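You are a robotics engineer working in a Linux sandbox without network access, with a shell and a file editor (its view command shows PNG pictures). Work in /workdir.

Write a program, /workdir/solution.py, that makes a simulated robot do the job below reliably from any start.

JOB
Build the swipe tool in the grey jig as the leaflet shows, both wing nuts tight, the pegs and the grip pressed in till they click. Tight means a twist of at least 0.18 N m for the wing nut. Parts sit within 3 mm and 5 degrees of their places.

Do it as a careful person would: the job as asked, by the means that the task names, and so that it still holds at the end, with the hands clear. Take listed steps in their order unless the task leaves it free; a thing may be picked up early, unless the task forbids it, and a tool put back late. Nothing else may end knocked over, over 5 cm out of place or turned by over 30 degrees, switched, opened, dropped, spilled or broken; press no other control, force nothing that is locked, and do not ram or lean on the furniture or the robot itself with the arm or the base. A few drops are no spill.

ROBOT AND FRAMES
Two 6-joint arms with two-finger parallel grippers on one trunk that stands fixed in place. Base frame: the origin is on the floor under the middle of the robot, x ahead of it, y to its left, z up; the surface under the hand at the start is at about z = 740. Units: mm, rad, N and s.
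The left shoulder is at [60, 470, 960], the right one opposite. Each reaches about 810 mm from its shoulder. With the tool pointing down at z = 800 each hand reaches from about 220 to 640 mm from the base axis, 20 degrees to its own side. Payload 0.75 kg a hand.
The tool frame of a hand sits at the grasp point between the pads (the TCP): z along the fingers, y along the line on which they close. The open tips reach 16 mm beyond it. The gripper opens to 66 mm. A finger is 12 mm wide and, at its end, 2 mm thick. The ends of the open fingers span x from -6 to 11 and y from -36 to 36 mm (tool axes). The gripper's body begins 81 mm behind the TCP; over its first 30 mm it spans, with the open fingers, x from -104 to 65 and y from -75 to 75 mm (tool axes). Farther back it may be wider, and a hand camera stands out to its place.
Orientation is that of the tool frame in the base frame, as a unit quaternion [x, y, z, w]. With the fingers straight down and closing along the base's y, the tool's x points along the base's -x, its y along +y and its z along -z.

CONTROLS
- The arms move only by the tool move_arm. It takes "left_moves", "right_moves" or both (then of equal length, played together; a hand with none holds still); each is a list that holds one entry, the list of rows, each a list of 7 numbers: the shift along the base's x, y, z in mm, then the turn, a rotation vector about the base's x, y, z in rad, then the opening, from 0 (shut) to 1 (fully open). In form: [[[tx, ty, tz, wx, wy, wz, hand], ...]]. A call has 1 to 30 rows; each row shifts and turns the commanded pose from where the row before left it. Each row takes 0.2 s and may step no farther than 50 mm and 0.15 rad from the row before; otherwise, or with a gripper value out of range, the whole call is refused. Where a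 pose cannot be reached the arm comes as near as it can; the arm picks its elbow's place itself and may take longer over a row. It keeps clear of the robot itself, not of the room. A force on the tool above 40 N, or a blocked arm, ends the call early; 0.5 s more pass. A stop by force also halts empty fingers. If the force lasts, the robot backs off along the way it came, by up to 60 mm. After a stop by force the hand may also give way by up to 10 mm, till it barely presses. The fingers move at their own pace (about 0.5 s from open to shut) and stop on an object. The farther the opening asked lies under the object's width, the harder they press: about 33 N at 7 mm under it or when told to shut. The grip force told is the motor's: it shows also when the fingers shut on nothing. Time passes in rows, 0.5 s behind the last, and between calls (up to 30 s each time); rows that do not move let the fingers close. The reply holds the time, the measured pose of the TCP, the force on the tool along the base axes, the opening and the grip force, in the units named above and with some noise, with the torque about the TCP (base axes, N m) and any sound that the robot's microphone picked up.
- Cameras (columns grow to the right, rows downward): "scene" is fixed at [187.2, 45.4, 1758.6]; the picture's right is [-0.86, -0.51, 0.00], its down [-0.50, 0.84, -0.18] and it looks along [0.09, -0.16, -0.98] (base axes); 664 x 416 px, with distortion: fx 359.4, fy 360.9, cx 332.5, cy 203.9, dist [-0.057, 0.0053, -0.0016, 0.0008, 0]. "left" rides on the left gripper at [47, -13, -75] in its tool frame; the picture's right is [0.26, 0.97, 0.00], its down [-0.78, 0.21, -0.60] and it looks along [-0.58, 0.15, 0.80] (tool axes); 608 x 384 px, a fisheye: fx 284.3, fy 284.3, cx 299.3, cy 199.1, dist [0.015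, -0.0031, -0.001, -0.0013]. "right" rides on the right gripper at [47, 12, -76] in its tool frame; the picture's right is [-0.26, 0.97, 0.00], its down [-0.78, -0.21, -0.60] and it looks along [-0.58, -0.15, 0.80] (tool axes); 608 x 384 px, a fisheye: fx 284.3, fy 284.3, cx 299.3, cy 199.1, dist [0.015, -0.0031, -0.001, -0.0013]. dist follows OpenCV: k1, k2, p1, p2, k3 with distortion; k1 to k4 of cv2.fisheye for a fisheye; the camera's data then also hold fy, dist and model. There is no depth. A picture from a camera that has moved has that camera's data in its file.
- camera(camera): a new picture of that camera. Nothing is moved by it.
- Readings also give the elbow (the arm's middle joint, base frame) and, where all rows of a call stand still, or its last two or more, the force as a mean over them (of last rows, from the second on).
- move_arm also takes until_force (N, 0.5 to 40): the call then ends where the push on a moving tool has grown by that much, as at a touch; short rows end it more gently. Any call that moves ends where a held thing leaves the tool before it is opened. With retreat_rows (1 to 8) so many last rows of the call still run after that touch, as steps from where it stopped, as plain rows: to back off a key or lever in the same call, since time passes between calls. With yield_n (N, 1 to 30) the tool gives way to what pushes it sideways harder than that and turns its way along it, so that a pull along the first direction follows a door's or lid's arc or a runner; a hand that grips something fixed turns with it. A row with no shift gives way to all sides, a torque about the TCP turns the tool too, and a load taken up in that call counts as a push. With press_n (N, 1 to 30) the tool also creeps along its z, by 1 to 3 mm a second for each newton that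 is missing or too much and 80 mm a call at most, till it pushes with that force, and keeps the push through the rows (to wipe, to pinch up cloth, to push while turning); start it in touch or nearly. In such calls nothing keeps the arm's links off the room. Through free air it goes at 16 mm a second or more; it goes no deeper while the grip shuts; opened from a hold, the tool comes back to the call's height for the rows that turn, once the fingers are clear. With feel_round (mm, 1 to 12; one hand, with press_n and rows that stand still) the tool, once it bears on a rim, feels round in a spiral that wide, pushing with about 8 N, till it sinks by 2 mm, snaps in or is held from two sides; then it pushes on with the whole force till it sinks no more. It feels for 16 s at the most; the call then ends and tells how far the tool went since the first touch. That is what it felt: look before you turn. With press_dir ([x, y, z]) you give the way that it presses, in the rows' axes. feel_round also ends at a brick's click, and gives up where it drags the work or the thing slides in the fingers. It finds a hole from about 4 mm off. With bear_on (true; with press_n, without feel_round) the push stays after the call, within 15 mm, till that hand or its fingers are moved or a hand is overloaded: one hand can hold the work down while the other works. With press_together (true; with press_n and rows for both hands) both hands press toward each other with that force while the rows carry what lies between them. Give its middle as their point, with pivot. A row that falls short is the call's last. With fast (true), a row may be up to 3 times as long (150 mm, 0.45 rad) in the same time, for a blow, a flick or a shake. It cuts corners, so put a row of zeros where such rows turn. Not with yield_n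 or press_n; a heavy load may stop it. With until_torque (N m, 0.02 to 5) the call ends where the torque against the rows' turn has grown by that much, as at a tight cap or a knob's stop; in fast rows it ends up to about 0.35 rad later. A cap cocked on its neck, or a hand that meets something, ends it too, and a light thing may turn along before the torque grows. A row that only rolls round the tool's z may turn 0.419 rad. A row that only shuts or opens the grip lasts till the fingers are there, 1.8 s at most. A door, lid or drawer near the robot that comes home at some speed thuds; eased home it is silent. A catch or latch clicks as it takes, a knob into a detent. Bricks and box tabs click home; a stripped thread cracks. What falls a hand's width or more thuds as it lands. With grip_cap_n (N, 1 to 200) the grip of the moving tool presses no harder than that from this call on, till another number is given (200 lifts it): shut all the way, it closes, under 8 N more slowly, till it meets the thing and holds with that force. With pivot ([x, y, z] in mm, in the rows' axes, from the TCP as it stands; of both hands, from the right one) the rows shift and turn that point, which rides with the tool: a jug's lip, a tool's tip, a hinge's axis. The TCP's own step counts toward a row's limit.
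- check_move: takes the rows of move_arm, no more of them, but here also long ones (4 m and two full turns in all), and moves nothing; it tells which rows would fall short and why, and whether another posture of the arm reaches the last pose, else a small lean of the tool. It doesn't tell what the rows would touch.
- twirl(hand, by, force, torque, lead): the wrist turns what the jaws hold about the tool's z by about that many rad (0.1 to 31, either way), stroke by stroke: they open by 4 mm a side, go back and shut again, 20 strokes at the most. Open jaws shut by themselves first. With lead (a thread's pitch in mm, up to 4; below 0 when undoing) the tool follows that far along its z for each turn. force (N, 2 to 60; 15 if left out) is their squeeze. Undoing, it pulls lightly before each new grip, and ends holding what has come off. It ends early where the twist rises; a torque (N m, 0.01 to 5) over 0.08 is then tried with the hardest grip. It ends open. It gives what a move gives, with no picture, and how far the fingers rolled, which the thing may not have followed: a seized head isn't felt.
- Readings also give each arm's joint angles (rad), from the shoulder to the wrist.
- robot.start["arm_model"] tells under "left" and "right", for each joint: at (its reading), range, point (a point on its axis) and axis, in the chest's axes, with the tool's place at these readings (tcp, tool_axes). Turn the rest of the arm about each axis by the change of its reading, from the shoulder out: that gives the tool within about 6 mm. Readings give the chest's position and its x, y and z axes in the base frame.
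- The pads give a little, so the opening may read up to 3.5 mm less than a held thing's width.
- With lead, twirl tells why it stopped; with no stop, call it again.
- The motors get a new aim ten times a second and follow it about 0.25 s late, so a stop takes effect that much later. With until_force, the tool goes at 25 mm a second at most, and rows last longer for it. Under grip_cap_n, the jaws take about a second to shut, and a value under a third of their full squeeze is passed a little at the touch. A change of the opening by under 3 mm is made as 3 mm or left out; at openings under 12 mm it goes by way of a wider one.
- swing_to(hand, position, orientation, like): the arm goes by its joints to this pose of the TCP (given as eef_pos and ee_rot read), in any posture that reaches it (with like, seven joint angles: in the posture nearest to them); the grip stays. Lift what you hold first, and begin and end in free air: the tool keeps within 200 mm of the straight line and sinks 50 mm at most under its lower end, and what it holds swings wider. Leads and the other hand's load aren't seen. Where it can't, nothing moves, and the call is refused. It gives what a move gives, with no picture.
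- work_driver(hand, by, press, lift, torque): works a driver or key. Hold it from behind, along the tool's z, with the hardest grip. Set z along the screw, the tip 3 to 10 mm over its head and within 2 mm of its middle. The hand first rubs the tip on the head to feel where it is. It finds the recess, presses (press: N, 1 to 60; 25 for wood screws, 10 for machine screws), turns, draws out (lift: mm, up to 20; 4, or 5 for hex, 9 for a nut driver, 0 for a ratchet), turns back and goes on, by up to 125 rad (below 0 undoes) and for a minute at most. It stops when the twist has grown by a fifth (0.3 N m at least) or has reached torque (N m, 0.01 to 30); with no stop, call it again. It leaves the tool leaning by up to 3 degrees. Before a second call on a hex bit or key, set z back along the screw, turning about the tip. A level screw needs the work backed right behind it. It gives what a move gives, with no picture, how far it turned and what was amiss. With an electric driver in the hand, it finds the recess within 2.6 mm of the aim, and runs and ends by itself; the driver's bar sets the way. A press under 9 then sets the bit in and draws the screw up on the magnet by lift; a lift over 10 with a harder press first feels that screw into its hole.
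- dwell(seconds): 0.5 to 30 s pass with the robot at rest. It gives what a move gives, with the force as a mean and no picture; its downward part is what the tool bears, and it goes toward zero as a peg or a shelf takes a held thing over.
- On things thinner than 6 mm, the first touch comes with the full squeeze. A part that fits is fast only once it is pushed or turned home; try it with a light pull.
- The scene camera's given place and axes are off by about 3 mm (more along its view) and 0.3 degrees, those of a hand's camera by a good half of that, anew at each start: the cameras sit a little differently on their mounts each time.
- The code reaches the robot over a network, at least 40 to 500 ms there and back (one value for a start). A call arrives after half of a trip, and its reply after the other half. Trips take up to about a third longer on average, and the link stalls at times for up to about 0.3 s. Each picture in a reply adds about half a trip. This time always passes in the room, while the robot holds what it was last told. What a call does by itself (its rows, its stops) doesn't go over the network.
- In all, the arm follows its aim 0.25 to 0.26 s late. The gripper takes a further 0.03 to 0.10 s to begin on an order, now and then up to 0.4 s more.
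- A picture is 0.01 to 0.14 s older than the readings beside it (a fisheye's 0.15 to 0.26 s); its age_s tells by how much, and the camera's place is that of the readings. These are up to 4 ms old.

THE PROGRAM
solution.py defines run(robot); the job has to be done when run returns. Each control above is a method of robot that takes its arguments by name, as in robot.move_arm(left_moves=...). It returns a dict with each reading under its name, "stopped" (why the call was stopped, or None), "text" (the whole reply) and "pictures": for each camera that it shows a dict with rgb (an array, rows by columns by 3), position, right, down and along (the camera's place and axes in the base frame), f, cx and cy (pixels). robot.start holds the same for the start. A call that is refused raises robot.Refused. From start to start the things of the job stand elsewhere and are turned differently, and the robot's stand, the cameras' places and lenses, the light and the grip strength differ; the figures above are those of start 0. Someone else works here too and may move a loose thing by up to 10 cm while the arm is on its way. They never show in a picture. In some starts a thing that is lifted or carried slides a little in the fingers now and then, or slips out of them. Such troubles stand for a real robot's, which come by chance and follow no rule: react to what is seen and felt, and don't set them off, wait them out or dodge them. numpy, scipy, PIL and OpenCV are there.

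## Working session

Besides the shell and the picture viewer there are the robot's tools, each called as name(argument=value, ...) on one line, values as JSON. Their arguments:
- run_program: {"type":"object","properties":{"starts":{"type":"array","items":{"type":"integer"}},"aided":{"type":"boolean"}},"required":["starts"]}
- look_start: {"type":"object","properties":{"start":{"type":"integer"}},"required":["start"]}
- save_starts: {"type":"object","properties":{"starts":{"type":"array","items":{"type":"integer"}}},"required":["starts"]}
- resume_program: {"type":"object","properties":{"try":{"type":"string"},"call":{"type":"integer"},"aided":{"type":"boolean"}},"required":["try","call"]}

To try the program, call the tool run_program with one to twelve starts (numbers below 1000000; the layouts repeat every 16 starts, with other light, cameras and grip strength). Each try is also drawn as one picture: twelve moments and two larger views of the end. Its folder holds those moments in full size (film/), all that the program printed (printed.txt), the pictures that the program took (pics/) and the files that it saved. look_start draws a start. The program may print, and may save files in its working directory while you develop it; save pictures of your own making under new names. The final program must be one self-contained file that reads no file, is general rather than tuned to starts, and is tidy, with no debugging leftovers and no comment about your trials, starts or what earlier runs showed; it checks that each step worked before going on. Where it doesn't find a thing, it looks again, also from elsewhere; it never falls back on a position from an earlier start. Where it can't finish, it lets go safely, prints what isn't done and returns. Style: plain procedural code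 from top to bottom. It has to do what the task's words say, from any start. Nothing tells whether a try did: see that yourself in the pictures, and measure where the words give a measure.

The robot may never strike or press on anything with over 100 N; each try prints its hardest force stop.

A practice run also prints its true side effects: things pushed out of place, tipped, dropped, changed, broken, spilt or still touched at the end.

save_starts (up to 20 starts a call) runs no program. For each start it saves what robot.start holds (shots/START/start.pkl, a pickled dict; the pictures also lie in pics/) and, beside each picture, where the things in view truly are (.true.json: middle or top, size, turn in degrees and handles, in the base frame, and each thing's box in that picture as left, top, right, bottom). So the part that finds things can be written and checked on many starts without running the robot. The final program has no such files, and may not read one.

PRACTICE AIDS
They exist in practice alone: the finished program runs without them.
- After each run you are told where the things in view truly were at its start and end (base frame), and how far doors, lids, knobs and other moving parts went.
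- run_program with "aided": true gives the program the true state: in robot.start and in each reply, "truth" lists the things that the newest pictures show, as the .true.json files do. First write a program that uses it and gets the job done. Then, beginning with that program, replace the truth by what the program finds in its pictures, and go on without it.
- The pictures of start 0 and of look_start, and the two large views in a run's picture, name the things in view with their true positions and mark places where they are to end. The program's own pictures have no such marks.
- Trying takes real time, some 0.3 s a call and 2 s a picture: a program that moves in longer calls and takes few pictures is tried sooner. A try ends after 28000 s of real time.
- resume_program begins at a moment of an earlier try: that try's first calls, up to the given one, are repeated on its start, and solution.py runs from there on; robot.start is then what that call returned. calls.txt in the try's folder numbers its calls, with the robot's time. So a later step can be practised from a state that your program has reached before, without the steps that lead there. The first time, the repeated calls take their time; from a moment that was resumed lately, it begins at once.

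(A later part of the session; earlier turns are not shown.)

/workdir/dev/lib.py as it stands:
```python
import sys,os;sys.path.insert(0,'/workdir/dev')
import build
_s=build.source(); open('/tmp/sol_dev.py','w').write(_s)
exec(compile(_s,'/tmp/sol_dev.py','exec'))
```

```bash
cd /workdir/dev; cat src/75_insert.py src/90_main.py src/36_parts.py src/37_hand.py src/55_survey.py; ls exp; cat exp/full.py exp/common.py
```

```text
# ---------------------------------------------------------------- getting a part into its seat

NUDGES = ((0, 0), (0, 0), (0.9, 0), (-0.9, 0), (0, 0.8), (0, -0.8), (1.8, 0), (-1.8, 0))


def push(arm, seat):
    """Presses the held part straight down, ever harder, unless it stands on a rim; then takes the load off."""
    part, base, fix, heard = arm.held, arm.command, np.zeros(3), ""
    start, pads = where(part)[:3, 3], apply(tool(arm), PAD)
    give = jacobian(arm, pads)[2] / JOINT_STIFFNESS
    for force in range(4, 41, 4):
        heard += send(arm, [nominal_pose(arm, nominal_angles(arm, shift(*fix) @ base) - force * give)] * 2)
        moved, load = where(part)[:3, 3] - start, np.linalg.norm(world.reply[arm.name + "_wrist_force"])
        fix = np.r_[fix[:2] - 0.5 * moved[:2], moved[2]]
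        report_push(arm, seat, force, heard)  # DBG
        if force >= 16 and height(part, seat) > seat.entry - 1 or force >= 28 and "snap" in heard or load > 33:
            break
    central = np.linalg.norm((pads - start)[:2]) < 8
    part.fast = central and height(part, seat) < 1.5
    send(arm, [shift(*fix) @ base] * 2)


def line_up(arm, seat, nudge):
    """Brings the held part to just above its seat; the nudge counts along and across the camera's view."""
    def over(room):
        return paddle_pose() @ raised(goal, seat.entry + room - seat.release) @ inv(part.in_hand)

    part, goal = arm.held, inv(paddle_pose()) @ best_place(arm, paddle_pose() @ seat.goals)
    travel(arm, over(20))
    see_in_hand(arm)
    tip = apply(part.in_hand, (0, 0, -seat.entry * seat.snaps))
    land(arm, over(6), tip, 1, tries=3)
    see_in_hand(arm)
    if part.slid and not part.kind.long:
        raise Failed(f"the {part.kind.name} has slid in the fingers")
    sight = bearing((where(part) - tool(arm) @ lens_in_hand(arm))[:3, 3])
    error = land(arm, shift(*turn(Z, sight) @ (*nudge, 0)) @ over(2.5), tip, 0.4, tries=20)
    report_over(arm, seat, nudge, error)  # DBG


def insert(arm, seat):
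    """Lowers the held part onto its studs or presses it into its holes, and lets go."""
    part, level = arm.held, seat.entry - (1 if seat.snaps else 5)
    for nudge in NUDGES:
        line_up(arm, seat, nudge)
        free = feel_down(arm, height(part, seat) - level) or stir(arm) and feel_down(arm, height(part, seat) - level)
        if seat.snaps and height(part, seat) < seat.entry + 1.2:
            push(arm, seat)
        see_in_hand(arm)
        report_over(arm, seat, 'down', 0)  # DBG
        if (free or seat.snaps) and height(part, seat) < seat.entry - 3:
            if not seat.snaps:
                sink(arm, max(height(part, seat) - seat.release, 0) + 1)
            report_over(arm, seat, 'release', 0)  # DBG
            return let_go(arm)
        back_out(arm, 20)
    raise Failed(f"the {seat.name} does not go in")
# ---------------------------------------------------------------- the job

def clear_the_way():
    """Moves one small part from where the sheet would shut it in; tells whether none is left there."""
    for part in world.parts:
        if not part.kind.long and distance(apply(part.pose, part.kind.points), [(SHEET, paddle_pose())]).min() < 35:
            part = confirm(part)
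            move = take(part, staging_places(part, part.kind.rests[0]))
            put_down(move.arm, move.place)
            return False
    return True


def fill(seat):
    """Looks how far a seat's part has got and takes it one step farther; tells whether it is home."""
    loose = [part for part in world.parts if part.kind is seat.kind and part.seat in (None, seat)]
    target = apply(paddle_pose(), seat.place[:3, 3])
    part = confirm(min(loose, key=lambda part: np.linalg.norm(middle(part) - target))) if loose else hunt(seat.kind)
    report_state(part, seat)  # DBG
    part.seat = None
    home = part.fast and height(part, seat) < seat.place[2, 3] + 1.8 and angle(part.pose[:3, 2], Z) < (6 if seat.snaps else 12)
    if not engaged(part, seat):
        part.fast = False
        move = take(part, paddle_pose() @ seat.goals)
        if move.final:
            insert(move.arm, seat)
        else:
            put_down(move.arm, move.place)
    elif seat.snaps and not home:
        move = plan(part, part.pose[None])
        grasp(part, move)
        push(move.arm, seat)
        let_go(move.arm)
    elif seat.kind is NUT_KIND and not home:
        tighten(part, seat)
    else:
        yaw = bearing((inv(paddle_pose()) @ part.pose)[:, 0]) if seat.kind is NUT_KIND else 0
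        part.seat, part.pose = seat, paddle_pose() @ seat.place @ spin(Z, yaw)
    return part.seat is seat


def persist(step, *arguments):
    """Repeats a step until it tells that it is done, tidying up after each mishap."""
    world.misses, mishaps, untidy = [], 0, False
    for _ in range(24):
        try:
            if untidy:
                recover()
            untidy = False
            checkpoint(f'c{world.robot.calls}')  # DBG
            if step(*arguments):
                return
        except Failed as trouble:
            mishaps, untidy = mishaps + 1, True
            if mishaps > 9:
                raise
            print(f"Trying again: {trouble}.")
    raise Failed("a part keeps coming to lie wrongly")


def run(robot):
    vars(world).update(robot=robot, jig_found=False, parts=[], furniture=[], views=[], misses=[], blanks=[])
    start_calibration()
    world.arms = [make_arm(name, index, robot.start) for index, name in enumerate(("left", "right"))]
    try:
        for arm in world.arms:
            calibrate_arm(arm)
        pin_jig()
        take_stock()
        persist(clear_the_way)
        for seat in SEATS + SEATS[-3:-1]:  # the pegs are checked once more at the end
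            persist(fill, seat)
        print("The swipe tool is built.")
    except (Failed, robot.Refused) as trouble:
        undone = [seat.name for seat in SEATS if not any(part.seat is seat for part in world.parts)]
        print(f"Given up: {trouble}. Not done: {', '.join(undone)}.")
    try:
        recover()
        for arm in world.arms:
            park(arm)
    except (Failed, robot.Refused) as trouble:
        print(f"The hands may not be clear: {trouble}.")
def rounded(x, y, z, corner):
    """Points of a slab with rounded upright corners."""
    centres = box((x[0] + corner, x[1] - corner), (y[0] + corner, y[1] - corner), z)
    return np.vstack([circle(centre, corner * 1.01, 16) for centre in centres])


def strip_shape(x, thickness, key, crease=180):
    """Origin: on the underside, midway between the holes; the length runs along y."""
    edges = [hull_edges(rounded(x, (-65, 65), (0, thickness), 3), 2.5, crease, key=key)]
    edges += [hole((0, STUD * s, thickness), 3.45) for s in (-1, 1)]
    return make_shape([box((x[0] + 0.9, x[1] - 0.9), (-64.1, 64.1), (0, thickness))], np.vstack(edges))


def nut_shape():
    """Origin: middle of the underside; the wings stand along y."""
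    profile = ((5.5, 1.4), (13.6, 5.5), (16, 12.3), (15.1, 18), (10.1, 18), (5.5, 8.1))
    solids = [np.array([(x, y * s, z) for y, z in profile for x in (-1.4, 1.4)]) for s in (-1, 1)]
    solids.append(post(0, 0, 6.85, 0, 8.1))
    edges = [hull_edges(points, crease=70) for points in solids]
    edges += [hole((0, 0, 8.1), 3.2, (1, 0, 0)), hole((0, 0, 0), 3.2, (1, 0, 0), -Z)]
    return make_shape(solids, np.vstack(edges))


def peg_shape():
    """Origin: where the pin leaves the body; the pin points down."""
    solids = [np.vstack([post(0, 0, 7, 0, 21.5), circle((0, 0, 23.3), 6.25), circle((0, 0, 24.05), 4.4)]),
              np.vstack([post(0, 0, 2.9, -6.5, 0), circle((0, 0, -7.6), 1.9)])]
    return make_shape(solids, np.vstack([hull_edges(points, crease=70) for points in solids]))


def grip_shape():
    """Origin: middle of the underside; the length runs along x."""
    body = np.vstack([rounded((inset - 48, 48 - inset), (inset - 13, 13 - inset), (z, 14 - z), 4 - inset)
                      for z, inset in ((-0.1, 3), (1.1, 1.1), (3, 0))])
    solids = [body, post(-32, 0, 2.7, -8, 0), post(32, 0, 2.7, -8, 0)]
    return make_shape(solids, np.vstack([hull_edges(points, 2, key=(-1.5, 0.75, 0.75)) for points in solids]))


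SHEET = strip_shape((-12, 44), 2, (1, -1.2, 0.2))
RUBBER = strip_shape((-10, 10), 3, (-1, 0, 0))
BAR = strip_shape((-11, 11), 6, (0, 0, 0), 70)
NUT, PEG, GRIP = nut_shape(), peg_shape(), grip_shape()


def furniture_shape(solids, unseen=()):
    return make_shape([*solids, *unseen], np.vstack([hull_edges(points, 4, 60) for points in solids]))


def leaflet_shape():
    """Origin: middle of the board's foot; the room behind the board counts as filled."""
    edges = [edge((0, -210, 2), (0, 210, 2), -X, (-X, -X), step=4)]
    edges += [edge((0, y, 0), (0, y, 200), np.sign(y) * Y, (-X, -X), step=4) for y in (-210, 210)]
    return make_shape([box((0.5, 400), (-209.5, 209.5), (0, 335))], np.vstack(edges))


LEAFLET = leaflet_shape()
BLOCK = furniture_shape([box((-90, 90), (-62, 62), (0, 14))], [post(*p, 2.5, 14, 21) for p in box((-60, 60), (-33, 33), (0,))[:, :2]])
REST = furniture_shape([box((-60, 60), (-82, 82), (0, 4))] + [box((43 * s, 53 * s), (-82, 82), (4, 20)) for s in (-1, 1)])
FINGER_SECTIONS = np.array([(-58, -28, 30, 6, 29), (-43, -28, 30, 5, 29), (-35, -22, 22, 4.5, 26),
                            (-20, -16, 18, 3.3, 20.5), (0, -7, 13, 1.8, 10), (15.7, -2, 9, 0.6, 2)])


def finger_section(z, across=2):
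    """Points round one finger at the depth z; y counts outwards from the opening."""
    x0, x1, y0, y1 = [np.interp(z, FINGER_SECTIONS[:, 0], column) for column in FINGER_SECTIONS.T[1:]]
    return box(np.linspace(x0, x1, across), (y0, y1), (z,))


FINGER = make_shape([np.vstack([finger_section(z) for z in depths]) for depths in ((15.7, 0, -20, -35), (-35, -43, -58))])
FINGER_POINTS = np.vstack([finger_section(z, 3) for z in (15.7, 11.5, 7, 3, -2, -8, -14, -20, -28, -36, -45, -58)])
BODY_POINTS = np.vstack([box((-22, 22), np.linspace(-75, 75, 7), (-75, -110)), box((40, 63), (-26, 0, 26), (-72, -105)),
                         box((-104, -80, -55), (-27, 27), (-100, -140)), circle((0, 0, -150), 45, 8),
                         circle((0, 0, -200), 50, 8), circle((0, 0, -245), 40, 8)])


def finger_poses(T, width):
    return [T @ np.diag([1.0, s, 1, 1]) @ shift(0, width / 2, 0) for s in (1, -1)]


def finger_covers(view):
    return [(FINGER, T, 1.2) for T in finger_poses(view.tool, view.width)]


def covers(view):
    """Everything known that can hide something in a view."""
    things = [(thing.shape, where(thing), 1) for thing in world.parts + world.furniture if thing.shape is not BACKDROP]
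    return finger_covers(view) + [(PADDLE, paddle_pose(), 1), (JIG, jig_pose(), 0)] + things
# ---------------------------------------------------------------- looking round

CALIBRATION_VIEWS = ((-40, 25, 0, 200), (-90, 10, 20, 180), (-150, -30, 0, 180), (150, -25, -10, 170),
                     (80, 10, -25, 170), (10, 45, 0, 160), (0, 0, 0, 150), (-20, 25, 25, 150))
BACKDROP = make_shape([box((0, 400), (-700, 700), (0, 330))])


def nearest_arm(point):
    return min(world.arms, key=lambda arm: np.linalg.norm(point[:3] - arm.shoulder))


def look_from(arm, tools):
    """Takes a picture from the first of the tool poses that is comfortable; None if there is none."""
    set_fingers(arm, FULL_OPEN)
    fine = ease(arm, np.array(tools), arm.width, obstacles() + [(TABLE_TOP, shift(0, 0, 28))]) > 2
    for T in np.array(tools)[fine][:2]:
        if find_way(arm, T) is not None:
            travel(arm, T)
            return look(arm)
    return None


def find_jig(arm):
    """Brings the jig into two pictures, without trusting the arm's readings yet."""
    places = [(430, 0), (430, 150 * arm.side), (560, 0), (430, -150 * arm.side), (330, 0), (560, 200 * arm.side)]
    sightings = 0
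    for k, place in enumerate(places):
        point = apply(jig_pose(), (-45, 0, 0)) if world.jig_found else np.r_[place, TABLE]
        view = look_from(arm, [gaze(arm, point, facing(outward(arm, point) + 25 * (k % 2), lean), 290 - 50 * sightings)
                               for lean in (15, 25, 35)])
        if view and spot_jig(view):
            sightings += 1
            world.furniture = [Record(shape=BACKDROP, pose=jig_pose() @ shift(60, 0, JIG_FOOT) @ spin(Y, 36))]
        if sightings == 2:
            arm.oriented = True
            return
    raise Failed(f"the {arm.name} camera does not find the jig with the paddle in it")


def calibrate_arm(arm):
    """Pictures of the jig from all sides show how the arm's readings are off."""
    find_jig(arm)
    for yaw, lean, roll, distance in CALIBRATION_VIEWS:
        point = apply(jig_pose(), (-45, 0, 0))
        T = gaze(arm, point, facing(outward(arm, point) + yaw, lean, roll), distance)
        inward = unit((arm.shoulder - point) * (1, 1, 0))
        world.views += filter(None, [look_from(arm, [shift(*inward * back) @ T for back in range(0, 130, 10)])])


def survey(centre, spacing, columns):
    """Pictures from above of a grid of points on the table, three deep and so many to each side."""
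    world.layers = {}
    for arm in world.arms[::-1]:
        for column in range(-columns, columns + 1):
            for row in (-1, 0, 1)[::1 if column % 2 else -1]:
                point = np.array([centre[0] + spacing * row, centre[1] + spacing * column * arm.side, TABLE])
                if nearest_arm(point) is arm and abs(point[1]) < 600:
                    tools = [gaze(arm, point, facing(outward(arm, point), lean), 140 + 0.65 * spacing)
                             for lean in range(-15, 40, 10)]
                    world.views += filter(None, [look_from(arm, tools)])


def close_ups(arm, point, distance=115, yaws=(0, -65, 65)):
    """Pictures of a point from several sides."""
    views = [look_from(arm, [gaze(arm, point, facing(outward(arm, point) + yaw * share, lean), distance + more)
                             for more in (0, 14, 35, 70) for share in (1, 0.6, 0.3) for lean in (10, 20, 0, 30, 40, -10)])
             for yaw in yaws]
    return [view for view in views if view]
common.py
e10.py
e11.py
e12.py
e13.py
e14.py
e15.py
e16.py
e17.py
e18.py
e19.py
e20.py
e21.py
e22.py
e23.py
e5.py
e7.py
e8.py
e9.py
full.py
probe.py
probe2.py
roll.py
snaps.py
touch.py
@guarded
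def run(robot):
    begin(robot)
    try:
        if not RESUME:
            world.tag = 'cal'
            for arm in world.arms: calibrate_arm(arm)
            pin_jig(); world.tag = 'survey'; take_stock(); checkpoint('stock')
        if not any(p.seat for p in world.parts): persist(clear_the_way)
        for k, seat in enumerate(SEATS):
            if not any(p.seat is seat for p in world.parts):
                persist(fill, seat); checkpoint(f's{k}')
        for seat in SEATS[-3:-1]: persist(fill, seat)
        say('built', world.reply['time_s'], 'calls', world.robot.calls, 'views', len(VIEWS), 'cpu', round(time.process_time()))
    except (Failed, robot.Refused) as trouble:
        say('GIVEN UP', world.tag, trouble)
    recover()
    for arm in world.arms: park(arm)
class Counted:
    def __init__(self, robot, calls=0): self.r, self.calls, self.Refused, self.start = robot, calls, robot.Refused, robot.start; self.seen = {(t['name'], tuple(t.get('centre', ()))): t for t in robot.start.get('truth', [])}
    def __getattr__(self, name):
        def call(**k):
            self.calls += 1
            reply = getattr(self.r, name)(**k)
            for t in reply.get('truth', []): self.seen[t['name'], tuple(t.get('centre', ()))] = t
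            if 'truth' in reply: self.truth = reply['truth']
            return reply
        return call
def checkpoint(name):
    robot = world.robot; d = {k: v for k, v in vars(world).items() if k not in ('robot', 'reply', 'views', 'layers')}
    class P(pickle.Pickler):
        def persistent_id(self, o):
            if o is Record: return 'Record'
            if any(o is s for s in SEATS): return 'SEATS[%d]' % SEATS.index(o)
            if isinstance(o, Record) and (hasattr(o, 'solids') or hasattr(o, 'twins')):
                for k, v in globals().items():
                    if v is o and k.isupper(): return k
    with open(f'cp_{name}.pkl', 'wb') as f: P(f).dump(d)
    print(f'== checkpoint {name} call {robot.calls} t={world.reply["time_s"]} cpu={time.process_time():.0f}')
def restore(blob):
    import io
    class U(pickle.Unpickler):
        def persistent_load(self, k): return eval(k)
    vars(world).update(U(io.BytesIO(blob)).load())
def begin(robot):
    world.robot, world.jig_found, world.parts, world.furniture = Counted(robot), False, [], []; world.views = []
    debug_to_file()
    if RESUME:
        restore(zlib.decompress(base64.b64decode(RESUME[0]))); world.robot.calls = RESUME[1]; world.reply = robot.start
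        return world.arms
    start_calibration()
    world.arms = [make_arm(n, i, robot.start) for i, n in enumerate(('left', 'right'))]
    return world.arms
def guarded(f):
    import traceback
    def run(robot):
        try: f(robot)
        except Exception: say(traceback.format_exc())
        finally: dump()
    return run
KINDS={'swipe sheet': SHEET_KIND, 'rubber strip': RUBBER_KIND, 'clamp bar': BAR_KIND, 'wing nut': NUT_KIND, 'guide peg': PEG_KIND, 'teal grip': GRIP_KIND}
```

```bash
cd /workdir/runs; ls | tail -20; ls 036_start91 | head -80 | tr '\n' ' '; echo; grep -n 'checkpoint' 036_start91/debug.txt | head -40; cat /workdir/dev/build.py; ls /workdir/dev
```

```text
029_start40
029_start41
029_start42
029_start44
030_start41
031_start41
032_start41
033_start41
034_start48
034_start49
034_start50
034_start58
035_start64
035_start66
035_start72
035_start75
036_start74
036_start82
036_start88
036_start91
calls.txt cp_c1473.pkl cp_c1601.pkl cp_c1608.pkl cp_c1634.pkl cp_c1674.pkl cp_c1999.pkl cp_c2006.pkl cp_c2040.pkl cp_c206.pkl cp_c2097.pkl cp_c2104.pkl cp_c2263.pkl cp_c2312.pkl cp_c2319.pkl cp_c2357.pkl cp_c247.pkl cp_c254.pkl cp_c299.pkl cp_c306.pkl cp_c346.pkl cp_c354.pkl cp_c384.pkl cp_c416.pkl cp_c763.pkl cp_s0.pkl cp_s1.pkl cp_s2.pkl cp_s3.pkl cp_s4.pkl cp_s5.pkl cp_s6.pkl cp_s7.pkl cp_stock.pkl debug.txt film film.png log.pkl pics printed.txt solution.py 
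21:== checkpoint stock call 206 t=531.1 cpu=111
22:== checkpoint c206 call 206 t=531.1 cpu=111
23:== checkpoint c206 call 206 t=531.1 cpu=111
37:== checkpoint c247 call 247 t=614.7 cpu=114
40:== checkpoint s0 call 254 t=631.6 cpu=115
41:== checkpoint c254 call 254 t=631.6 cpu=115
55:== checkpoint c299 call 299 t=723.4 cpu=118
58:== checkpoint s1 call 306 t=738.2 cpu=119
59:== checkpoint c306 call 306 t=738.2 cpu=119
73:== checkpoint c346 call 346 t=813.2 cpu=122
76:== checkpoint s2 call 354 t=830.0 cpu=123
77:== checkpoint c354 call 354 t=830.0 cpu=123
86:== checkpoint c384 call 384 t=896.8 cpu=126
100:== checkpoint c416 call 416 t=953.2 cpu=130
161:== checkpoint c763 call 763 t=1487.0 cpu=154
289:== checkpoint c1473 call 1473 t=2547.5 cpu=192
313:== checkpoint c1601 call 1601 t=2729.3 cpu=200
316:== checkpoint s3 call 1608 t=2740.4 cpu=203
317:== checkpoint c1608 call 1608 t=2740.4 cpu=203
326:== checkpoint c1634 call 1634 t=2800.6 cpu=207
340:== checkpoint c1674 call 1674 t=2877.8 cpu=212
386:== checkpoint c1999 call 1999 t=3406.3 cpu=228
389:== checkpoint s4 call 2006 t=3418.0 cpu=231
390:== checkpoint c2006 call 2006 t=3418.0 cpu=231
401:== checkpoint c2040 call 2040 t=3498.6 cpu=237
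429:== checkpoint c2097 call 2097 t=3585.2 cpu=241
432:== checkpoint s5 call 2104 t=3601.2 cpu=245
433:== checkpoint c2104 call 2104 t=3601.2 cpu=245
454:== checkpoint c2263 call 2263 t=3912.3 cpu=303
476:== checkpoint c2312 call 2312 t=4008.4 cpu=310
479:== checkpoint s6 call 2319 t=4024.9 cpu=313
480:== checkpoint c2319 call 2319 t=4024.9 cpu=313
501:== checkpoint c2357 call 2357 t=4091.3 cpu=317
504:== checkpoint s7 call 2364 t=4111.7 cpu=318
import sys,glob,os,re
def resume():
    if len(sys.argv)<4: return 'RESUME = None'
    import zlib,base64
    if sys.argv[2].endswith('.pkl'): return 'RESUME = %r, %s'%(base64.b64encode(zlib.compress(open(sys.argv[2],'rb').read())).decode(),sys.argv[3])
    folder=sorted(glob.glob('/workdir/runs/'+sys.argv[2]+'*'),key=len)[0]
    call=int(re.findall(r'== checkpoint %s call (\d+)'%sys.argv[3],open(folder+'/debug.txt').read())[-1])
    print('resume',os.path.basename(folder),'call',call)
    return 'RESUME = %r, %d'%(base64.b64encode(zlib.compress(open(folder+'/cp_%s.pkl'%sys.argv[3],'rb').read())).decode(),call)
def source(exp=None,final=False,upto='99'):
    d=os.path.dirname(os.path.abspath(__file__))
    parts=[open(f).read().strip('\n') for f in sorted(glob.glob(d+'/src/*.py')) if os.path.basename(f)[:2]<=upto]
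    if not final: parts.insert(2,open(d+'/dbg.py').read())
    if exp: parts.append(resume());parts.append(open(d+'/exp/common.py').read());parts.append(open(d+'/exp/'+exp+'.py').read())
    s='\n\n\n'.join(parts)+'\n'
    if final: s=''.join(l for l in s.splitlines(True) if '# DBG' not in l)
    return s
if __name__=='__main__':
    a=sys.argv[1] if len(sys.argv)>1 else None
    s=source(None,True) if a=='final' else source(a)
    compile(s,'solution.py','exec');open('/workdir/solution.py','w').write(s);print(len(s.splitlines()),'lines')
base0.py
build.py
cam.py
caselib.py
cases.py
cp_032_431.pkl
data.py
dbg.py
edge0.py
exp
kin.py
lib.py
mkcp.py
mont.py
nut_boss_version.txt
prof.py
refnut.py
refshape.py
show.py
show2.py
simfork.py
simfork2.py
simnut.py
simplan.py
src
sub.py
t1.py
t2.py
t3.py
tneg.py
tr.py
tsearch.py
tstock.py
views_004_start15.pkl
views_004_start3.pkl
```

```bash
cd /workdir/dev; cat dbg.py 2>/dev/null | head -120
```

```text
import pickle, time, json, base64, zlib
np.set_printoptions(precision=2, suppress=True, linewidth=200)
TRACE, VIEWS = [], []
say = print
vars(world).update(jig_found=False, parts=[], furniture=[], views=[], misses=[], blanks=[])
def debug_to_file():
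    global print
    f = open('debug.txt', 'w')
    print = lambda *a: say(*a, file=f, flush=True)
def trace(arm, rows, reply):
    TRACE.append(dict(arm=arm.name, rows=rows, command=arm.command.copy(), aim=arm.aim.copy(), way=arm.way.copy(), droop=np.zeros(6), play=arm.play.copy(),
                      reading=arm.reading.copy(), tool=tool(arm), reply={k: v for k, v in reply.items() if k != 'pictures'}))
def keep(view):
    d = {k: v for k, v in vars(view).items() if k not in ('arm', 'rgb', 'covers', 'fields')}
    d.update(name=view.arm.name, jpg=cv2.imencode('.png', view.rgb.astype(np.uint8))[1], paddle=paddle_pose(), call=len(TRACE), tag=getattr(world, 'tag', ''))
    view.index = len(VIEWS)
    VIEWS.append(d)
def dump():
    st = dict(state=world.state, covariance=world.covariance, arms=[{k: v for k, v in vars(a).items() if k != 'held'} for a in world.arms], things=getattr(world, 'things', None), jig=jig_pose())
    pickle.dump(dict(trace=TRACE, views=VIEWS, **st), open('log.pkl', 'wb'))
def load_view(d):
    v = Record(**d); v.rgb = cv2.imdecode(d['jpg'], 1); v.covers = []; v.fields = {}
    if hasattr(v, 'focal'): v.lens = np.r_[v.focal, v.centre, v.lens[:4][::-1]].tolist()
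    return v
def canvas(view, s=2):
    return cv2.resize(view.rgb[..., ::-1].clip(0, 255).astype(np.uint8), None, fx=s, fy=s, interpolation=cv2.INTER_CUBIC)
def dots(im, uv, s=2, col=(0, 255, 0), r=10):
    for p in (uv + .5) * s - .5:
        if np.abs(p).max() < 9000: cv2.circle(im, (int(round(p[0] * 16)), int(round(p[1] * 16))), r, col, -1, cv2.LINE_AA, 4)
    return im
def overlay(view, items, s=2, im=None):
    im = canvas(view, s) if im is None else im
    for k, (shape, T) in enumerate(items):
        dots(im, edge_geometry(view, T, visible_edges(view, shape, T))[0], s, [(0, 255, 0), (255, 0, 255), (255, 255, 0), (0, 0, 255)][k % 4])
    return im
def crop(im, view, point, s, half):
    c = ((pixels(view, np.array(point, float)) + .5) * s).astype(int)
    return cv2.getRectSubPix(im, (2 * half, 2 * half), (float(c[0]) - .5, float(c[1]) - .5))
def tile(ims, cols):
    ims = list(ims)
    while len(ims) % cols: ims.append(ims[0] * 0)
    return np.vstack([np.hstack(ims[k:k + cols]) for k in range(0, len(ims), cols)])
SHAPES = lambda: {'swipe sheet': SHEET, 'rubber strip': RUBBER, 'clamp bar': BAR, 'wing nut': NUT, 'guide peg': PEG, 'teal grip': GRIP}
def truth_map(things, J):
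    c = ([t['centre'] for t in things if t['name'] == 'swipe paddle'] + [J[:3, 3] - (67.5, 0, 0)])[0]
    return J @ shift(-(round((c[0] + 67.5 - 445.5) / 50) * 50 + 445.5), -(round((c[1] - 25) / 50) * 50 + 25), -761)
def truth_pose(t, M):
    T, n, tilt = M @ pose(turn(Z, t['yaw']), t['centre']), t['name'], t.get('tilt', 0)
    if n == 'swipe sheet': return T @ spin(Z, 90) @ shift(-16, 0, -1)
    if n == 'rubber strip': return T @ spin(Z, 90) @ shift(0, 0, -1.5)
    if n == 'clamp bar': return T @ spin(Z, 90) @ shift(0, 0, -3)
    if n == 'wing nut': return T @ spin(X, tilt) @ spin(Z, 90) @ shift(0, 0, -9)
    if n == 'guide peg': return T @ spin(Y, tilt) @ shift(0, 0, -8)
    if n == 'teal grip': return T @ spin(Z, 90) @ shift(0, 0, -3)
    return T
TRUE_NAME = {'sheet': 'swipe sheet', 'rubber strip': 'rubber strip', 'clamp bar': 'clamp bar', 'wing nut': 'wing nut', 'peg': 'guide peg', 'grip': 'teal grip'}
DEG = np.array([1, 1, 1, 57.3, 57.3, 57.3])
def vec(v, n=1): return '[' + ' '.join(f'{x:.{n}f}' for x in v) + ']'
def true_of(part, T=None):
    things = [t for t in getattr(world.robot, 'truth', []) if t['name'] == TRUE_NAME[part.kind.name]]
    if not things: return ''
    if getattr(world, 'things', None) is None: world.things = list(world.robot.seen.values())
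    m = apply(where(part) if T is None else T, (0, 0, 8) if part.kind is PEG_KIND else (0, 0, 3) if part.kind is GRIP_KIND else part.kind.middle); M = truth_map(world.things, jig_pose())
    t = min(things, key=lambda t: np.linalg.norm(apply(M, t['centre']) - m))
    return f"true{vec(apply(M, t['centre']) - m, 0)} tilt {t.get('tilt')}"
def stamp(): return f"#{world.robot.calls} v{len(VIEWS) - 1}"
def mark(part, view, T): VIEWS[view.index].setdefault('fits', []).append((TRUE_NAME[part.kind.name], T))
def spot(part): return vec(apply(inv(paddle_pose()), middle(part)), 0)
def report_locate(part, best, views):
    for v in views: mark(part, v, best.pose)
    print(stamp(), 'locate', part.kind.name, part.seen_by.name[0], spot(part), 'n', len(views), f'belief {best.belief:.2f} ({best.match:.2f} {best.merit:.1f} {best.share:.2f}) moved', vec(apply(best.pose, part.kind.middle) - middle(part), 0), f'tilt {angle(plain(part.kind, best.pose)[:3, 2], Z):.0f}', true_of(part, best.pose))
def report_state(part, seat):
    world.tag = seat.name
    print(stamp(), '==', seat.name, spot(part), 'engaged' if engaged(part, seat) else 'loose', f'h {height(part, seat):.1f}' if engaged(part, seat) else '', 'fast' * bool(part.fast))
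def report_plan(part, m):
    lean = lambda T: round(angle((T @ m.grasp)[:3, 2], -Z))
    print(stamp(), 'plan', m.arm.name[0], f'cost {m.cost:.1f}', 'loose' * m.loose, f'lean {lean(part.pose)}>{lean(m.place)}', 'at', vec(apply(m.grasp, PAD), 0), 'final' if m.final else 'stage ' + vec(apply(inv(paddle_pose()) @ m.place, part.kind.middle), 0))
def report_hover(part, view, f):
    mark(part, view, f.pose)
    print(stamp(), f'  hover share {f.share:.2f} match {f.match:.2f}', 'MOVED' * bool(f.shifted), vec(gap(f.pose, part.pose) * DEG), true_of(part, f.pose))
def report_hand(part, view, f):
    mark(part, view, f.pose)
    print(stamp(), f'  hand {f.share:.2f} {f.match:.2f} {f.merit:.1f}', 'SLID' * bool(f.shifted), vec(gap(inv(view.tool) @ f.pose, part.grasped) * DEG), 'cal' * bool(view.calibrated), true_of(part, f.pose))
def report_over(arm, seat, nudge, error):
    part = arm.held; r = inv(paddle_pose()) @ where(part)
    print(stamp(), f'  over {nudge} err {error:.1f}', vec(r[:3, 3] - (*seat.place[:2, 3], 0)), f'tilt {angle(r[:3, 2], Z):.1f} yaw {wrap(bearing(r[:, 0]), 180):.1f} F', vec(world.reply[arm.name + '_wrist_force'], 0), true_of(part))
def report_push(arm, seat, force, heard):
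    r = inv(paddle_pose()) @ where(arm.held)
    print(f'     push {force}', vec(r[:3, 3] - seat.place[:3, 3]), vec(world.reply[arm.name + '_wrist_force'], 0), 'snap' * heard.count('snap'))
def true_paddle():
    for t in getattr(world.robot, 'truth', []):
        if t['name'] == 'swipe paddle': return f"P{t['centre']} {t['yaw']} {t.get('tilt')}"
    return ''
STEER = []
def report_steer(arm, target, roll):
    tq = -np.array(world.reply[arm.name + "_torque"]) @ tool(arm)[:3, 2]
    miss = (apply(tool(arm), FORK_POINT) - target) @ turn(Z, outward(arm, target))
    STEER.append(f'{roll:.0f}:{vec(miss)}{100 * tq:.0f}')
    if tq > 0.17 and 'truth' in world.robot.start and LOOK_LOADED:
        world.robot.camera(camera=arm.name)
        print('       ', f'{tq:.2f}', vec(world.reply[arm.name + '_wrist_force'], 0), vec(miss), arm.width, true_paddle(), [t['yaw'] for t in getattr(world.robot, 'truth', []) if t['name'] == 'wing nut'])
LOOK_LOADED = False
def report_stroke(s, turned, torque, miss):
    worst = np.abs([[float(x) for x in t[t.index('[') + 1:t.index(']')].split()] for t in STEER if not t.startswith('0:')] or [miss]).max(0)
    print(stamp(), f'  stroke {s.arm.name[0]} lean {angle(s.grasp[:3, 2], -Z):.0f} q2 {s.arm.reading[2]:.2f} idle {s.idle:.0f} span {turned:.0f}/{s.span:.0f} down {sum(t.startswith("0:") for t in STEER)} worst', vec(worst), 'tq', ' '.join(t.split(']')[1] for t in STEER if not t.startswith('0:')))
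    print('         ~', ' '.join(STEER)); STEER.clear()
def report_nut(part, view, f, turned, before):
    mark(part, view, f.pose); r = inv(paddle_pose()) @ f.pose
    print(f'      nut match {f.match:.2f} z {r[2, 3]:.1f} turned {turned:.0f}{wrap(before - bearing(r[:, 0]) - turned, 180):+.0f}', 'cal' * bool(view.calibrated), true_of(part, f.pose))
```

```bash
cd /workdir/runs; sed -n 100,135p 036_start91/debug.txt | cut -c1-330; echo ...; sed -n 340,362p 036_start91/debug.txt | cut -c1-330; cat /workdir/dev/simfork2.py
```

```text
== checkpoint c416 call 416 t=953.2 cpu=130
#423 v141 locate wing nut r [-0 -36 27] n 3 belief 2.29 (0.28 5.0 0.88) moved [0 0 -1] tilt 1 true[-0 0 0] tilt 0
#423 v141 == first wing nut [0 -36 26] engaged h 16.7 
#442 v141   stroke r lean 28 q2 0.72 idle 43 span 196/230 down 3 worst [2.2 7.4 5.1] tq -5 -1 -1 -4 17 10 12 6 14 17 21 20 -4
         ~ 0:[-1.2 0.3 4.3]-10 0:[-1.1 0.2 1.6]-10 0:[-1.5 0.1 -0.8]-8 20:[0.8 -0.6 -0.1]-5 20:[1.0 -0.6 0.1]-1 20:[1.8 -0.9 1.1]-1 20:[1.6 -1.1 2.7]-4 20:[1.7 -1.0 4.0]17 12:[-0.4 -2.5 2.6]10 12:[-0.1 -1.5 2.0]12 12:[0.8 -1.6 1.7]6 12:[0.4 -1.0 1.7]14 12:[1.2 -1.3 2.0]17 12:[1.4 -1.2 2.5]21 12:[1.3 -0.4 3.2]20 12:[-2.2 7.4 -5.1
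      nut match 0.19 z 16.3 turned 153-17 cal true[-0 1 -0] tilt 0
#457 v142   stroke r lean 28 q2 0.74 idle 38 span 80/265 down 2 worst [0.8 5.7 0.6] tq -7 5 6 -5
         ~ 0:[-2.1 1.1 2.6]7 0:[0.4 -0.0 1.0]-7 20:[-0.1 0.1 -0.6]-7 20:[-0.8 1.3 -0.6]5 20:[-0.4 3.1 -0.2]6 20:[0.4 5.7 0.3]-5
      nut match 0.28 z 16.1 turned 42-21 cal true[-1 0 -0] tilt 0
#470 v143   stroke r lean 28 q2 0.74 idle 42 span 60/250 down 2 worst [0.8 6.0 0.5] tq 7 -4 -5
         ~ 0:[-0.7 -1.5 3.8]-5 0:[-1.4 -0.8 0.8]8 20:[-0.8 0.2 -0.5]7 20:[-0.3 3.0 -0.2]-4 20:[0.6 6.0 0.2]-5
      nut match 0.26 z 16.1 turned 18-11 cal true[-0 0 -0] tilt 0
#485 v144   stroke r lean 28 q2 0.73 idle 43 span 80/245 down 3 worst [2.7 3.7 3.6] tq 9 -1 2 13
         ~ 0:[-1.2 -0.5 4.7]-8 0:[0.4 -0.2 1.2]9 0:[0.9 -0.2 0.9]9 20:[-1.3 -0.1 -0.3]9 20:[0.7 2.1 1.0]-1 20:[1.6 3.7 1.9]2 20:[2.7 3.5 3.6]13
      nut match 0.26 z 15.9 turned 37-3 cal true[-1 0 0] tilt 0
#506 v145   stroke r lean 28 q2 0.72 idle 43 span 215/215 down 2 worst [1.9 4.7 2.5] tq 11 2 4 -4 15 -7 2 -7 -10 -4 -7
         ~ 0:[-0.1 -0.2 6.8]-1 0:[-2.7 -0.4 -2.1]-6 20:[0.1 0.4 -0.9]11 20:[0.4 -1.3 -1.5]2 20:[-0.4 -2.5 -1.7]4 20:[-1.4 -1.5 -2.4]-4 20:[-1.9 -0.6 -2.5]15 20:[-1.4 0.4 -2.2]-7 20:[-0.3 2.1 -1.9]2 20:[-0.5 4.2 -2.1]-7 20:[0.7 4.7 -1.9]-10 20:[-1.1 2.4 -2.4]-4 15:[-0.6 2.7 -1.8]-7
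      nut match 0.07 z 15.6 turned 172-68 cal true[-1 1 0] tilt 0
#518 v149 locate wing nut r [0 -36 25] n 3 belief 1.25 (0.15 2.7 0.62) moved [-0 0 0] tilt 1 true[-1 0 -0] tilt 0
#524 v152 locate wing nut r [0 -36 25] n 6 belief 1.63 (0.20 5.0 0.74) moved [-0 0 0] tilt 1 true[-1 0 0] tilt 0
#534 v152   stroke r lean 28 q2 0.75 idle 43 span 80/300 down 2 worst [0.6 5.0 2.8] tq 11 -7 0 -2
         ~ 0:[-0.7 -0.3 6.1]6 0:[-1.5 -0.4 0.7]8 20:[0.1 1.1 1.0]11 20:[0.1 0.6 -1.4]-7 20:[-0.6 1.8 -1.8]0 20:[-0.4 5.0 -2.8]-2
      nut match 0.26 z 15.6 turned 37-15 cal true[-0 0 0] tilt 0
#558 v153   stroke r lean 28 q2 0.75 idle 40 span 275/275 down 2 worst [1.8 5.1 2.3] tq 7 7 5 -7 1 1 -9 -1 3 10 11 -1 -6 -7
         ~ 0:[0.1 -0.2 6.4]-5 0:[-2.0 0.1 -0.6]10 20:[-0.0 -0.1 0.0]7 20:[-1.1 1.9 -0.8]7 20:[-0.3 4.0 -0.3]5 20:[-0.7 3.7 -0.8]-7 20:[-0.2 1.9 -0.6]1 20:[0.5 0.6 -0.2]1 20:[0.3 0.9 -0.6]-9 20:[0.4 -3.0 -0.7]-1 20:[-0.9 -5.1 -1.5]3 20:[0.1 -2.6 -1.2]10 20:[-0.3 0.5 -1.4]11 20:[-1.8 4.4 -2.3]-1 20:[0.1 4.2 -1.2]-6 15:[0.3 3.2 -0.
      nut match 0.23 z 15.1 turned 235-47 cal true[-1 0 1] tilt 0
#574 v154   stroke r lean 28 q2 0.74 idle 43 span 80/270 down 3 worst [1.0 6.4 2.1] tq 12 4 7 -12
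         ~ 0:[0.6 0.3 8.6]8 0:[-0.6 0.1 1.9]-9 0:[-1.1 -0.0 -0.9]-8 20:[0.6 0.3 -1.1]12 20:[-1.0 2.4 -2.1]4 20:[-0.3 5.3 -1.4]7 20:[0.4 6.4 -1.2]-12
      nut match 0.27 z 15.4 turned 37-35 cal true[-1 0 1] tilt 0
#588 v155   stroke r lean 28 q2 0.74 idle 40 span 60/265 down 3 worst [1.0 5.9 2.1] tq -9 -3 -2
         ~ 0:[1.2 -0.6 9.0]-4 0:[-0.2 -0.2 1.5]8 0:[-0.4 -0.3 0.1]6 20:[-1.0 0.1 -1.3]-9 20:[0.4 1.6 -1.4]-3 20:[-0.4 5.9 -2.1]-2
      nut match 0.27 z 15.4 turned 20-10 cal true[-0 0 1] tilt 0
#603 v156   stroke r lean 28 q2 0.74 idle 39 span 80/255 down 3 worst [2.8 4.5 2.3] tq 10 15 8 0
         ~ 0:[0.9 -0.1 9.1]6 0:[-1.2 0.1 1.3]9 0:[-1.4 0.2 -0.7]7 20:[-0.5 -0.4 -2.0]10 20:[0.7 2.1 -1.7]15 20:[1.9 4.0 -0.0]8 20:[2.8 4.5 2.3]0
      nut match 0.26 z 15.2 turned 41-1 cal true[-1 0 1] tilt 0
#623 v157   stroke r lean 28 q2 0.70 idle 40 span 200/220 down 2 worst [2.3 2.3 6.2] tq 9 10 2 1 8 13 12 3 14 18
...
== checkpoint c1674 call 1674 t=2877.8 cpu=212
#1681 v251 locate wing nut l [-0 36 26] n 3 belief 2.23 (0.27 4.8 0.85) moved [1 0 -0] tilt 1 true[-1 -0 0] tilt 0
#1681 v251 == second wing nut [0 36 26] engaged h 16.8 
#1699 v251   stroke l lean 20 q2 0.72 idle 39 span 230/230 down 3 worst [1.9 4.7 2.2] tq 5 -0 0 4 -1 1 12 6 10 -5 -1 -1
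         ~ 0:[0.2 -1.0 7.5]1 0:[0.8 -1.3 3.6]1 0:[0.6 -0.6 1.0]4 20:[0.3 0.5 0.5]5 20:[0.6 0.3 0.4]-0 20:[1.2 -0.4 0.7]0 20:[0.9 0.0 1.3]4 20:[-1.0 -0.5 -0.6]-1 20:[-0.8 0.1 -1.7]1 20:[-0.9 0.9 -1.6]12 20:[-0.5 1.5 -2.2]6 20:[-0.2 2.9 -1.3]10 20:[1.0 4.1 -0.2]-5 20:[1.9 4.5 1.0]-1 10:[1.2 4.7 2.0]-1
      nut match 0.20 z 16.2 turned 191+2 cal true[-1 0 -0] tilt 0
#1721 v252   stroke l lean 20 q2 0.72 idle 42 span 220/220 down 2 worst [2.7 4.7 2.8] tq -6 8 -1 -5 6 6 6 -3 -2 6 9
         ~ 0:[0.4 -2.0 7.8]1 0:[-2.6 -0.3 -1.7]7 20:[0.4 0.8 -0.6]-6 20:[0.4 0.2 -0.6]8 20:[-0.5 -1.0 -1.1]-1 20:[-0.6 -0.5 -1.2]-5 20:[-1.5 0.4 -1.4]6 20:[-0.0 0.9 -1.1]6 20:[0.6 1.1 -1.2]6 20:[-1.5 2.5 -0.8]-3 20:[-0.2 3.5 0.0]-2 20:[1.0 4.1 1.2]6 20:[2.7 4.7 2.8]9
      nut match 0.15 z 15.7 turned 178-9 cal true[-1 0 0] tilt 0
#1746 v253   stroke l lean 20 q2 0.72 idle 41 span 230/230 down 4 worst [1.7 3.5 3.3] tq 5 2 2 -4 1 7 12 4 12 -1 12 -1
         ~ 0:[0.4 -1.3 6.3]4 0:[0.8 -0.9 3.7]6 0:[-0.2 0.7 1.3]2 0:[-1.6 0.8 -2.7]3 20:[-1.2 0.1 -3.1]5 20:[-0.9 -1.4 -3.2]2 20:[-1.2 -1.8 -2.9]2 20:[-0.4 0.4 -2.8]-4 20:[-0.9 0.0 -2.5]1 20:[-0.5 0.6 -2.5]7 20:[-1.7 0.9 -2.1]12 20:[-0.5 1.5 -1.1]4 20:[0.2 2.2 -0.4]12 20:[1.0 3.1 0.7]-1 20:[0.5 3.5 2.1]12 10:[1.3 3.2 3.3]-1
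      nut match 0.19 z 15.1 turned 189-5 cal true[-0 0 -0] tilt 0
#1770 v254   stroke l lean 20 q2 0.71 idle 40 span 225/225 down 3 worst [2.5 4.1 1.6] tq 1 7 16 0 10 8 -1 2 -1 6 1 6
         ~ 0:[-0.6 -1.9 5.5]3 0:[-0.1 -0.4 1.2]5 0:[-0.2 -0.3 0.9]7 20:[0.0 0.8 0.1]1 20:[0.2 -0.7 0.0]7 20:[0.8 -0.1 1.0]16 20:[0.8 -0.1 1.6]0 20:[-0.8 -0.0 -0.1]10 20:[-0.4 0.6 -0.5]8 20:[-0.8 1.1 -1.0]-1 20:[-0.7 1.8 -1.2]2 20:[0.3 3.0 -0.6]-1 20:[1.7 4.0 -0.0]6 20:[2.5 3.9 1.3]1 5:[1.8 4.1 1.6]6
      nut match 0.18 z 14.6 turned 185+1 cal true[-1 0 0] tilt 0
#1793 v255   stroke l lean 20 q2 0.72 idle 41 span 220/220 down 3 worst [2.6 4.2 2.8] tq -2 8 -2 1 10 11 -1 7 -0 -4 3
         ~ 0:[0.1 -0.3 6.5]7 0:[0.1 -0.2 3.9]-1 0:[-0.8 -0.3 -1.5]10 20:[-0.9 0.5 -2.7]-2 20:[-1.1 -1.4 -2.8]8 20:[-1.1 -1.0 -2.8]-2 20:[-1.4 -0.5 -2.5]1 20:[-0.9 0.6 -2.3]10 20:[-1.1 1.1 -2.1]11 20:[-0.3 1.4 -1.5]-1 20:[-0.3 2.5 -1.3]7 20:[-0.5 3.2 -0.1]-0 20:[1.2 4.0 1.3]-4 20:[2.6 4.2 2.8]3
      nut match 0.17 z 14.2 turned 179-7 cal true[-1 0 -0] tilt 0
#1817 v256   stroke l lean 20 q2 0.72 idle 39 span 225/225 down 3 worst [2.4 3.7 3.0] tq 9 -2 2 -2 -1 0 -4 1 8 6 1 -6
         ~ 0:[-0.5 -1.0 6.4]9 0:[-0.6 0.3 2.2]4 0:[-1.1 0.4 0.5]6 20:[-0.8 0.5 -2.0]9 20:[0.7 -0.3 -1.1]-2 20:[-0.5 -0.9 -1.5]2 20:[-0.2 -0.2 -1.7]-2 20:[-1.0 0.4 -1.9]-1 20:[-1.1 1.1 -1.5]0 20:[-0.1 1.6 -0.9]-4 20:[-0.7 1.8 -0.6]1 20:[0.4 2.9 0.5]8 20:[1.3 3.6 1.5]6 20:[2.4 3.7 2.7]1 5:[1.9 3.5 3.0]-6
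      nut match 0.19 z 13.7 turned 186-3 cal true[0 0 0] tilt 0
#1836 v257   stroke l lean 20 q2 0.72 idle 42 span 160/225 down 2 worst [2.8 4.6 3.0] tq -2 12 -2 -1 -3 -5 4 -1
         ~ 0:[-2.1 -1.8 4.6]6 0:[-1.6 -0.3 1.0]3 20:[0.1 0.7 0.0]-2 20:[1.0 -0.4 0.3]12 20:[1.1 0.1 1.0]-2 20:[1.2 0.3 1.8]-1 20:[1.0 0.5 2.8]-3 20:[-1.3 0.5 -2.3]-5 20:[-2.8 1.9 -3.0]4 20:[-1.7 4.6 -2.5]-1
exec(open('/workdir/dev/lib.py').read())
S=FINGER_SECTIONS.copy(); S[-1]=(15.8,-2,9,0.3,2.3)
def section(z):
    x0,x1,y0,y1=[np.interp(z,S[:,0],c) for c in S.T[1:]]
    return np.vstack([box(np.linspace(x0,x1,9),(y0,),(z,)),box((x0,x1),np.linspace(y0,y1,4)[1:],(z,))])
P=np.vstack([section(z) for z in np.arange(15.8,-6,-1.5)])
prof=np.array(((5.5,1.4),(13.6,5.5),(16,12.3),(15.1,18),(10.1,18),(5.5,8.1)))
H=ConvexHull(prof).equations
ROLLS=np.arange(0,360,6)
def points(lean,opening):
    return np.array([[apply(F,P) for F in finger_poses(pose(facing(0,lean))@spin(Z,r)@shift(*-FORK_POINT),opening)] for r in ROLLS])
def analyse(pts,centre):
    """per roll and finger: how deep the finger reaches into the wing's swept ring (radial/vertical margin), azimuth of leading contact"""
    p=pts+centre; r=np.hypot(p[...,0],p[...,1]); z=p[...,2]
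    cyl=lambda R0,top: np.hypot((r-R0).clip(0),(z-top).clip(0))+np.minimum(np.maximum(r-R0,z-top),0)
    clear=min(cyl(6.85,8.1).min(),cyl(3.5,13.5).min(),z.min())
    inside=-(np.stack([r,z],-1)@H[:,:2].T+H[:,2]).max(-1)
    return clear,inside.max(-1)
if __name__=='__main__':
  for lean in (0,12,20,24,28,32):
    for opening in (19,21,23,25):
        pts=points(lean,opening); best=None
        for hc in np.arange(5,14,1.):
            for dx in np.arange(-1,5.1,1.):
                c,ins=analyse(pts,np.array([dx,0,hc]))
                v=min(c,ins.min())+.1*ins.min()+.1*c
                if best is None or v>best[0]: best=(v,hc,dx,c,ins.min(),ins.max(1).min())
        c,ins=analyse(pts,np.array([0,0,9]))
        print(lean,opening,'hc %.0f dx %.0f clear %.1f both %.1f one %.1f'%best[1:],'| now: clear %.1f both %.1f one %.1f'%(c,ins.min(),ins.max(1).min()))
```

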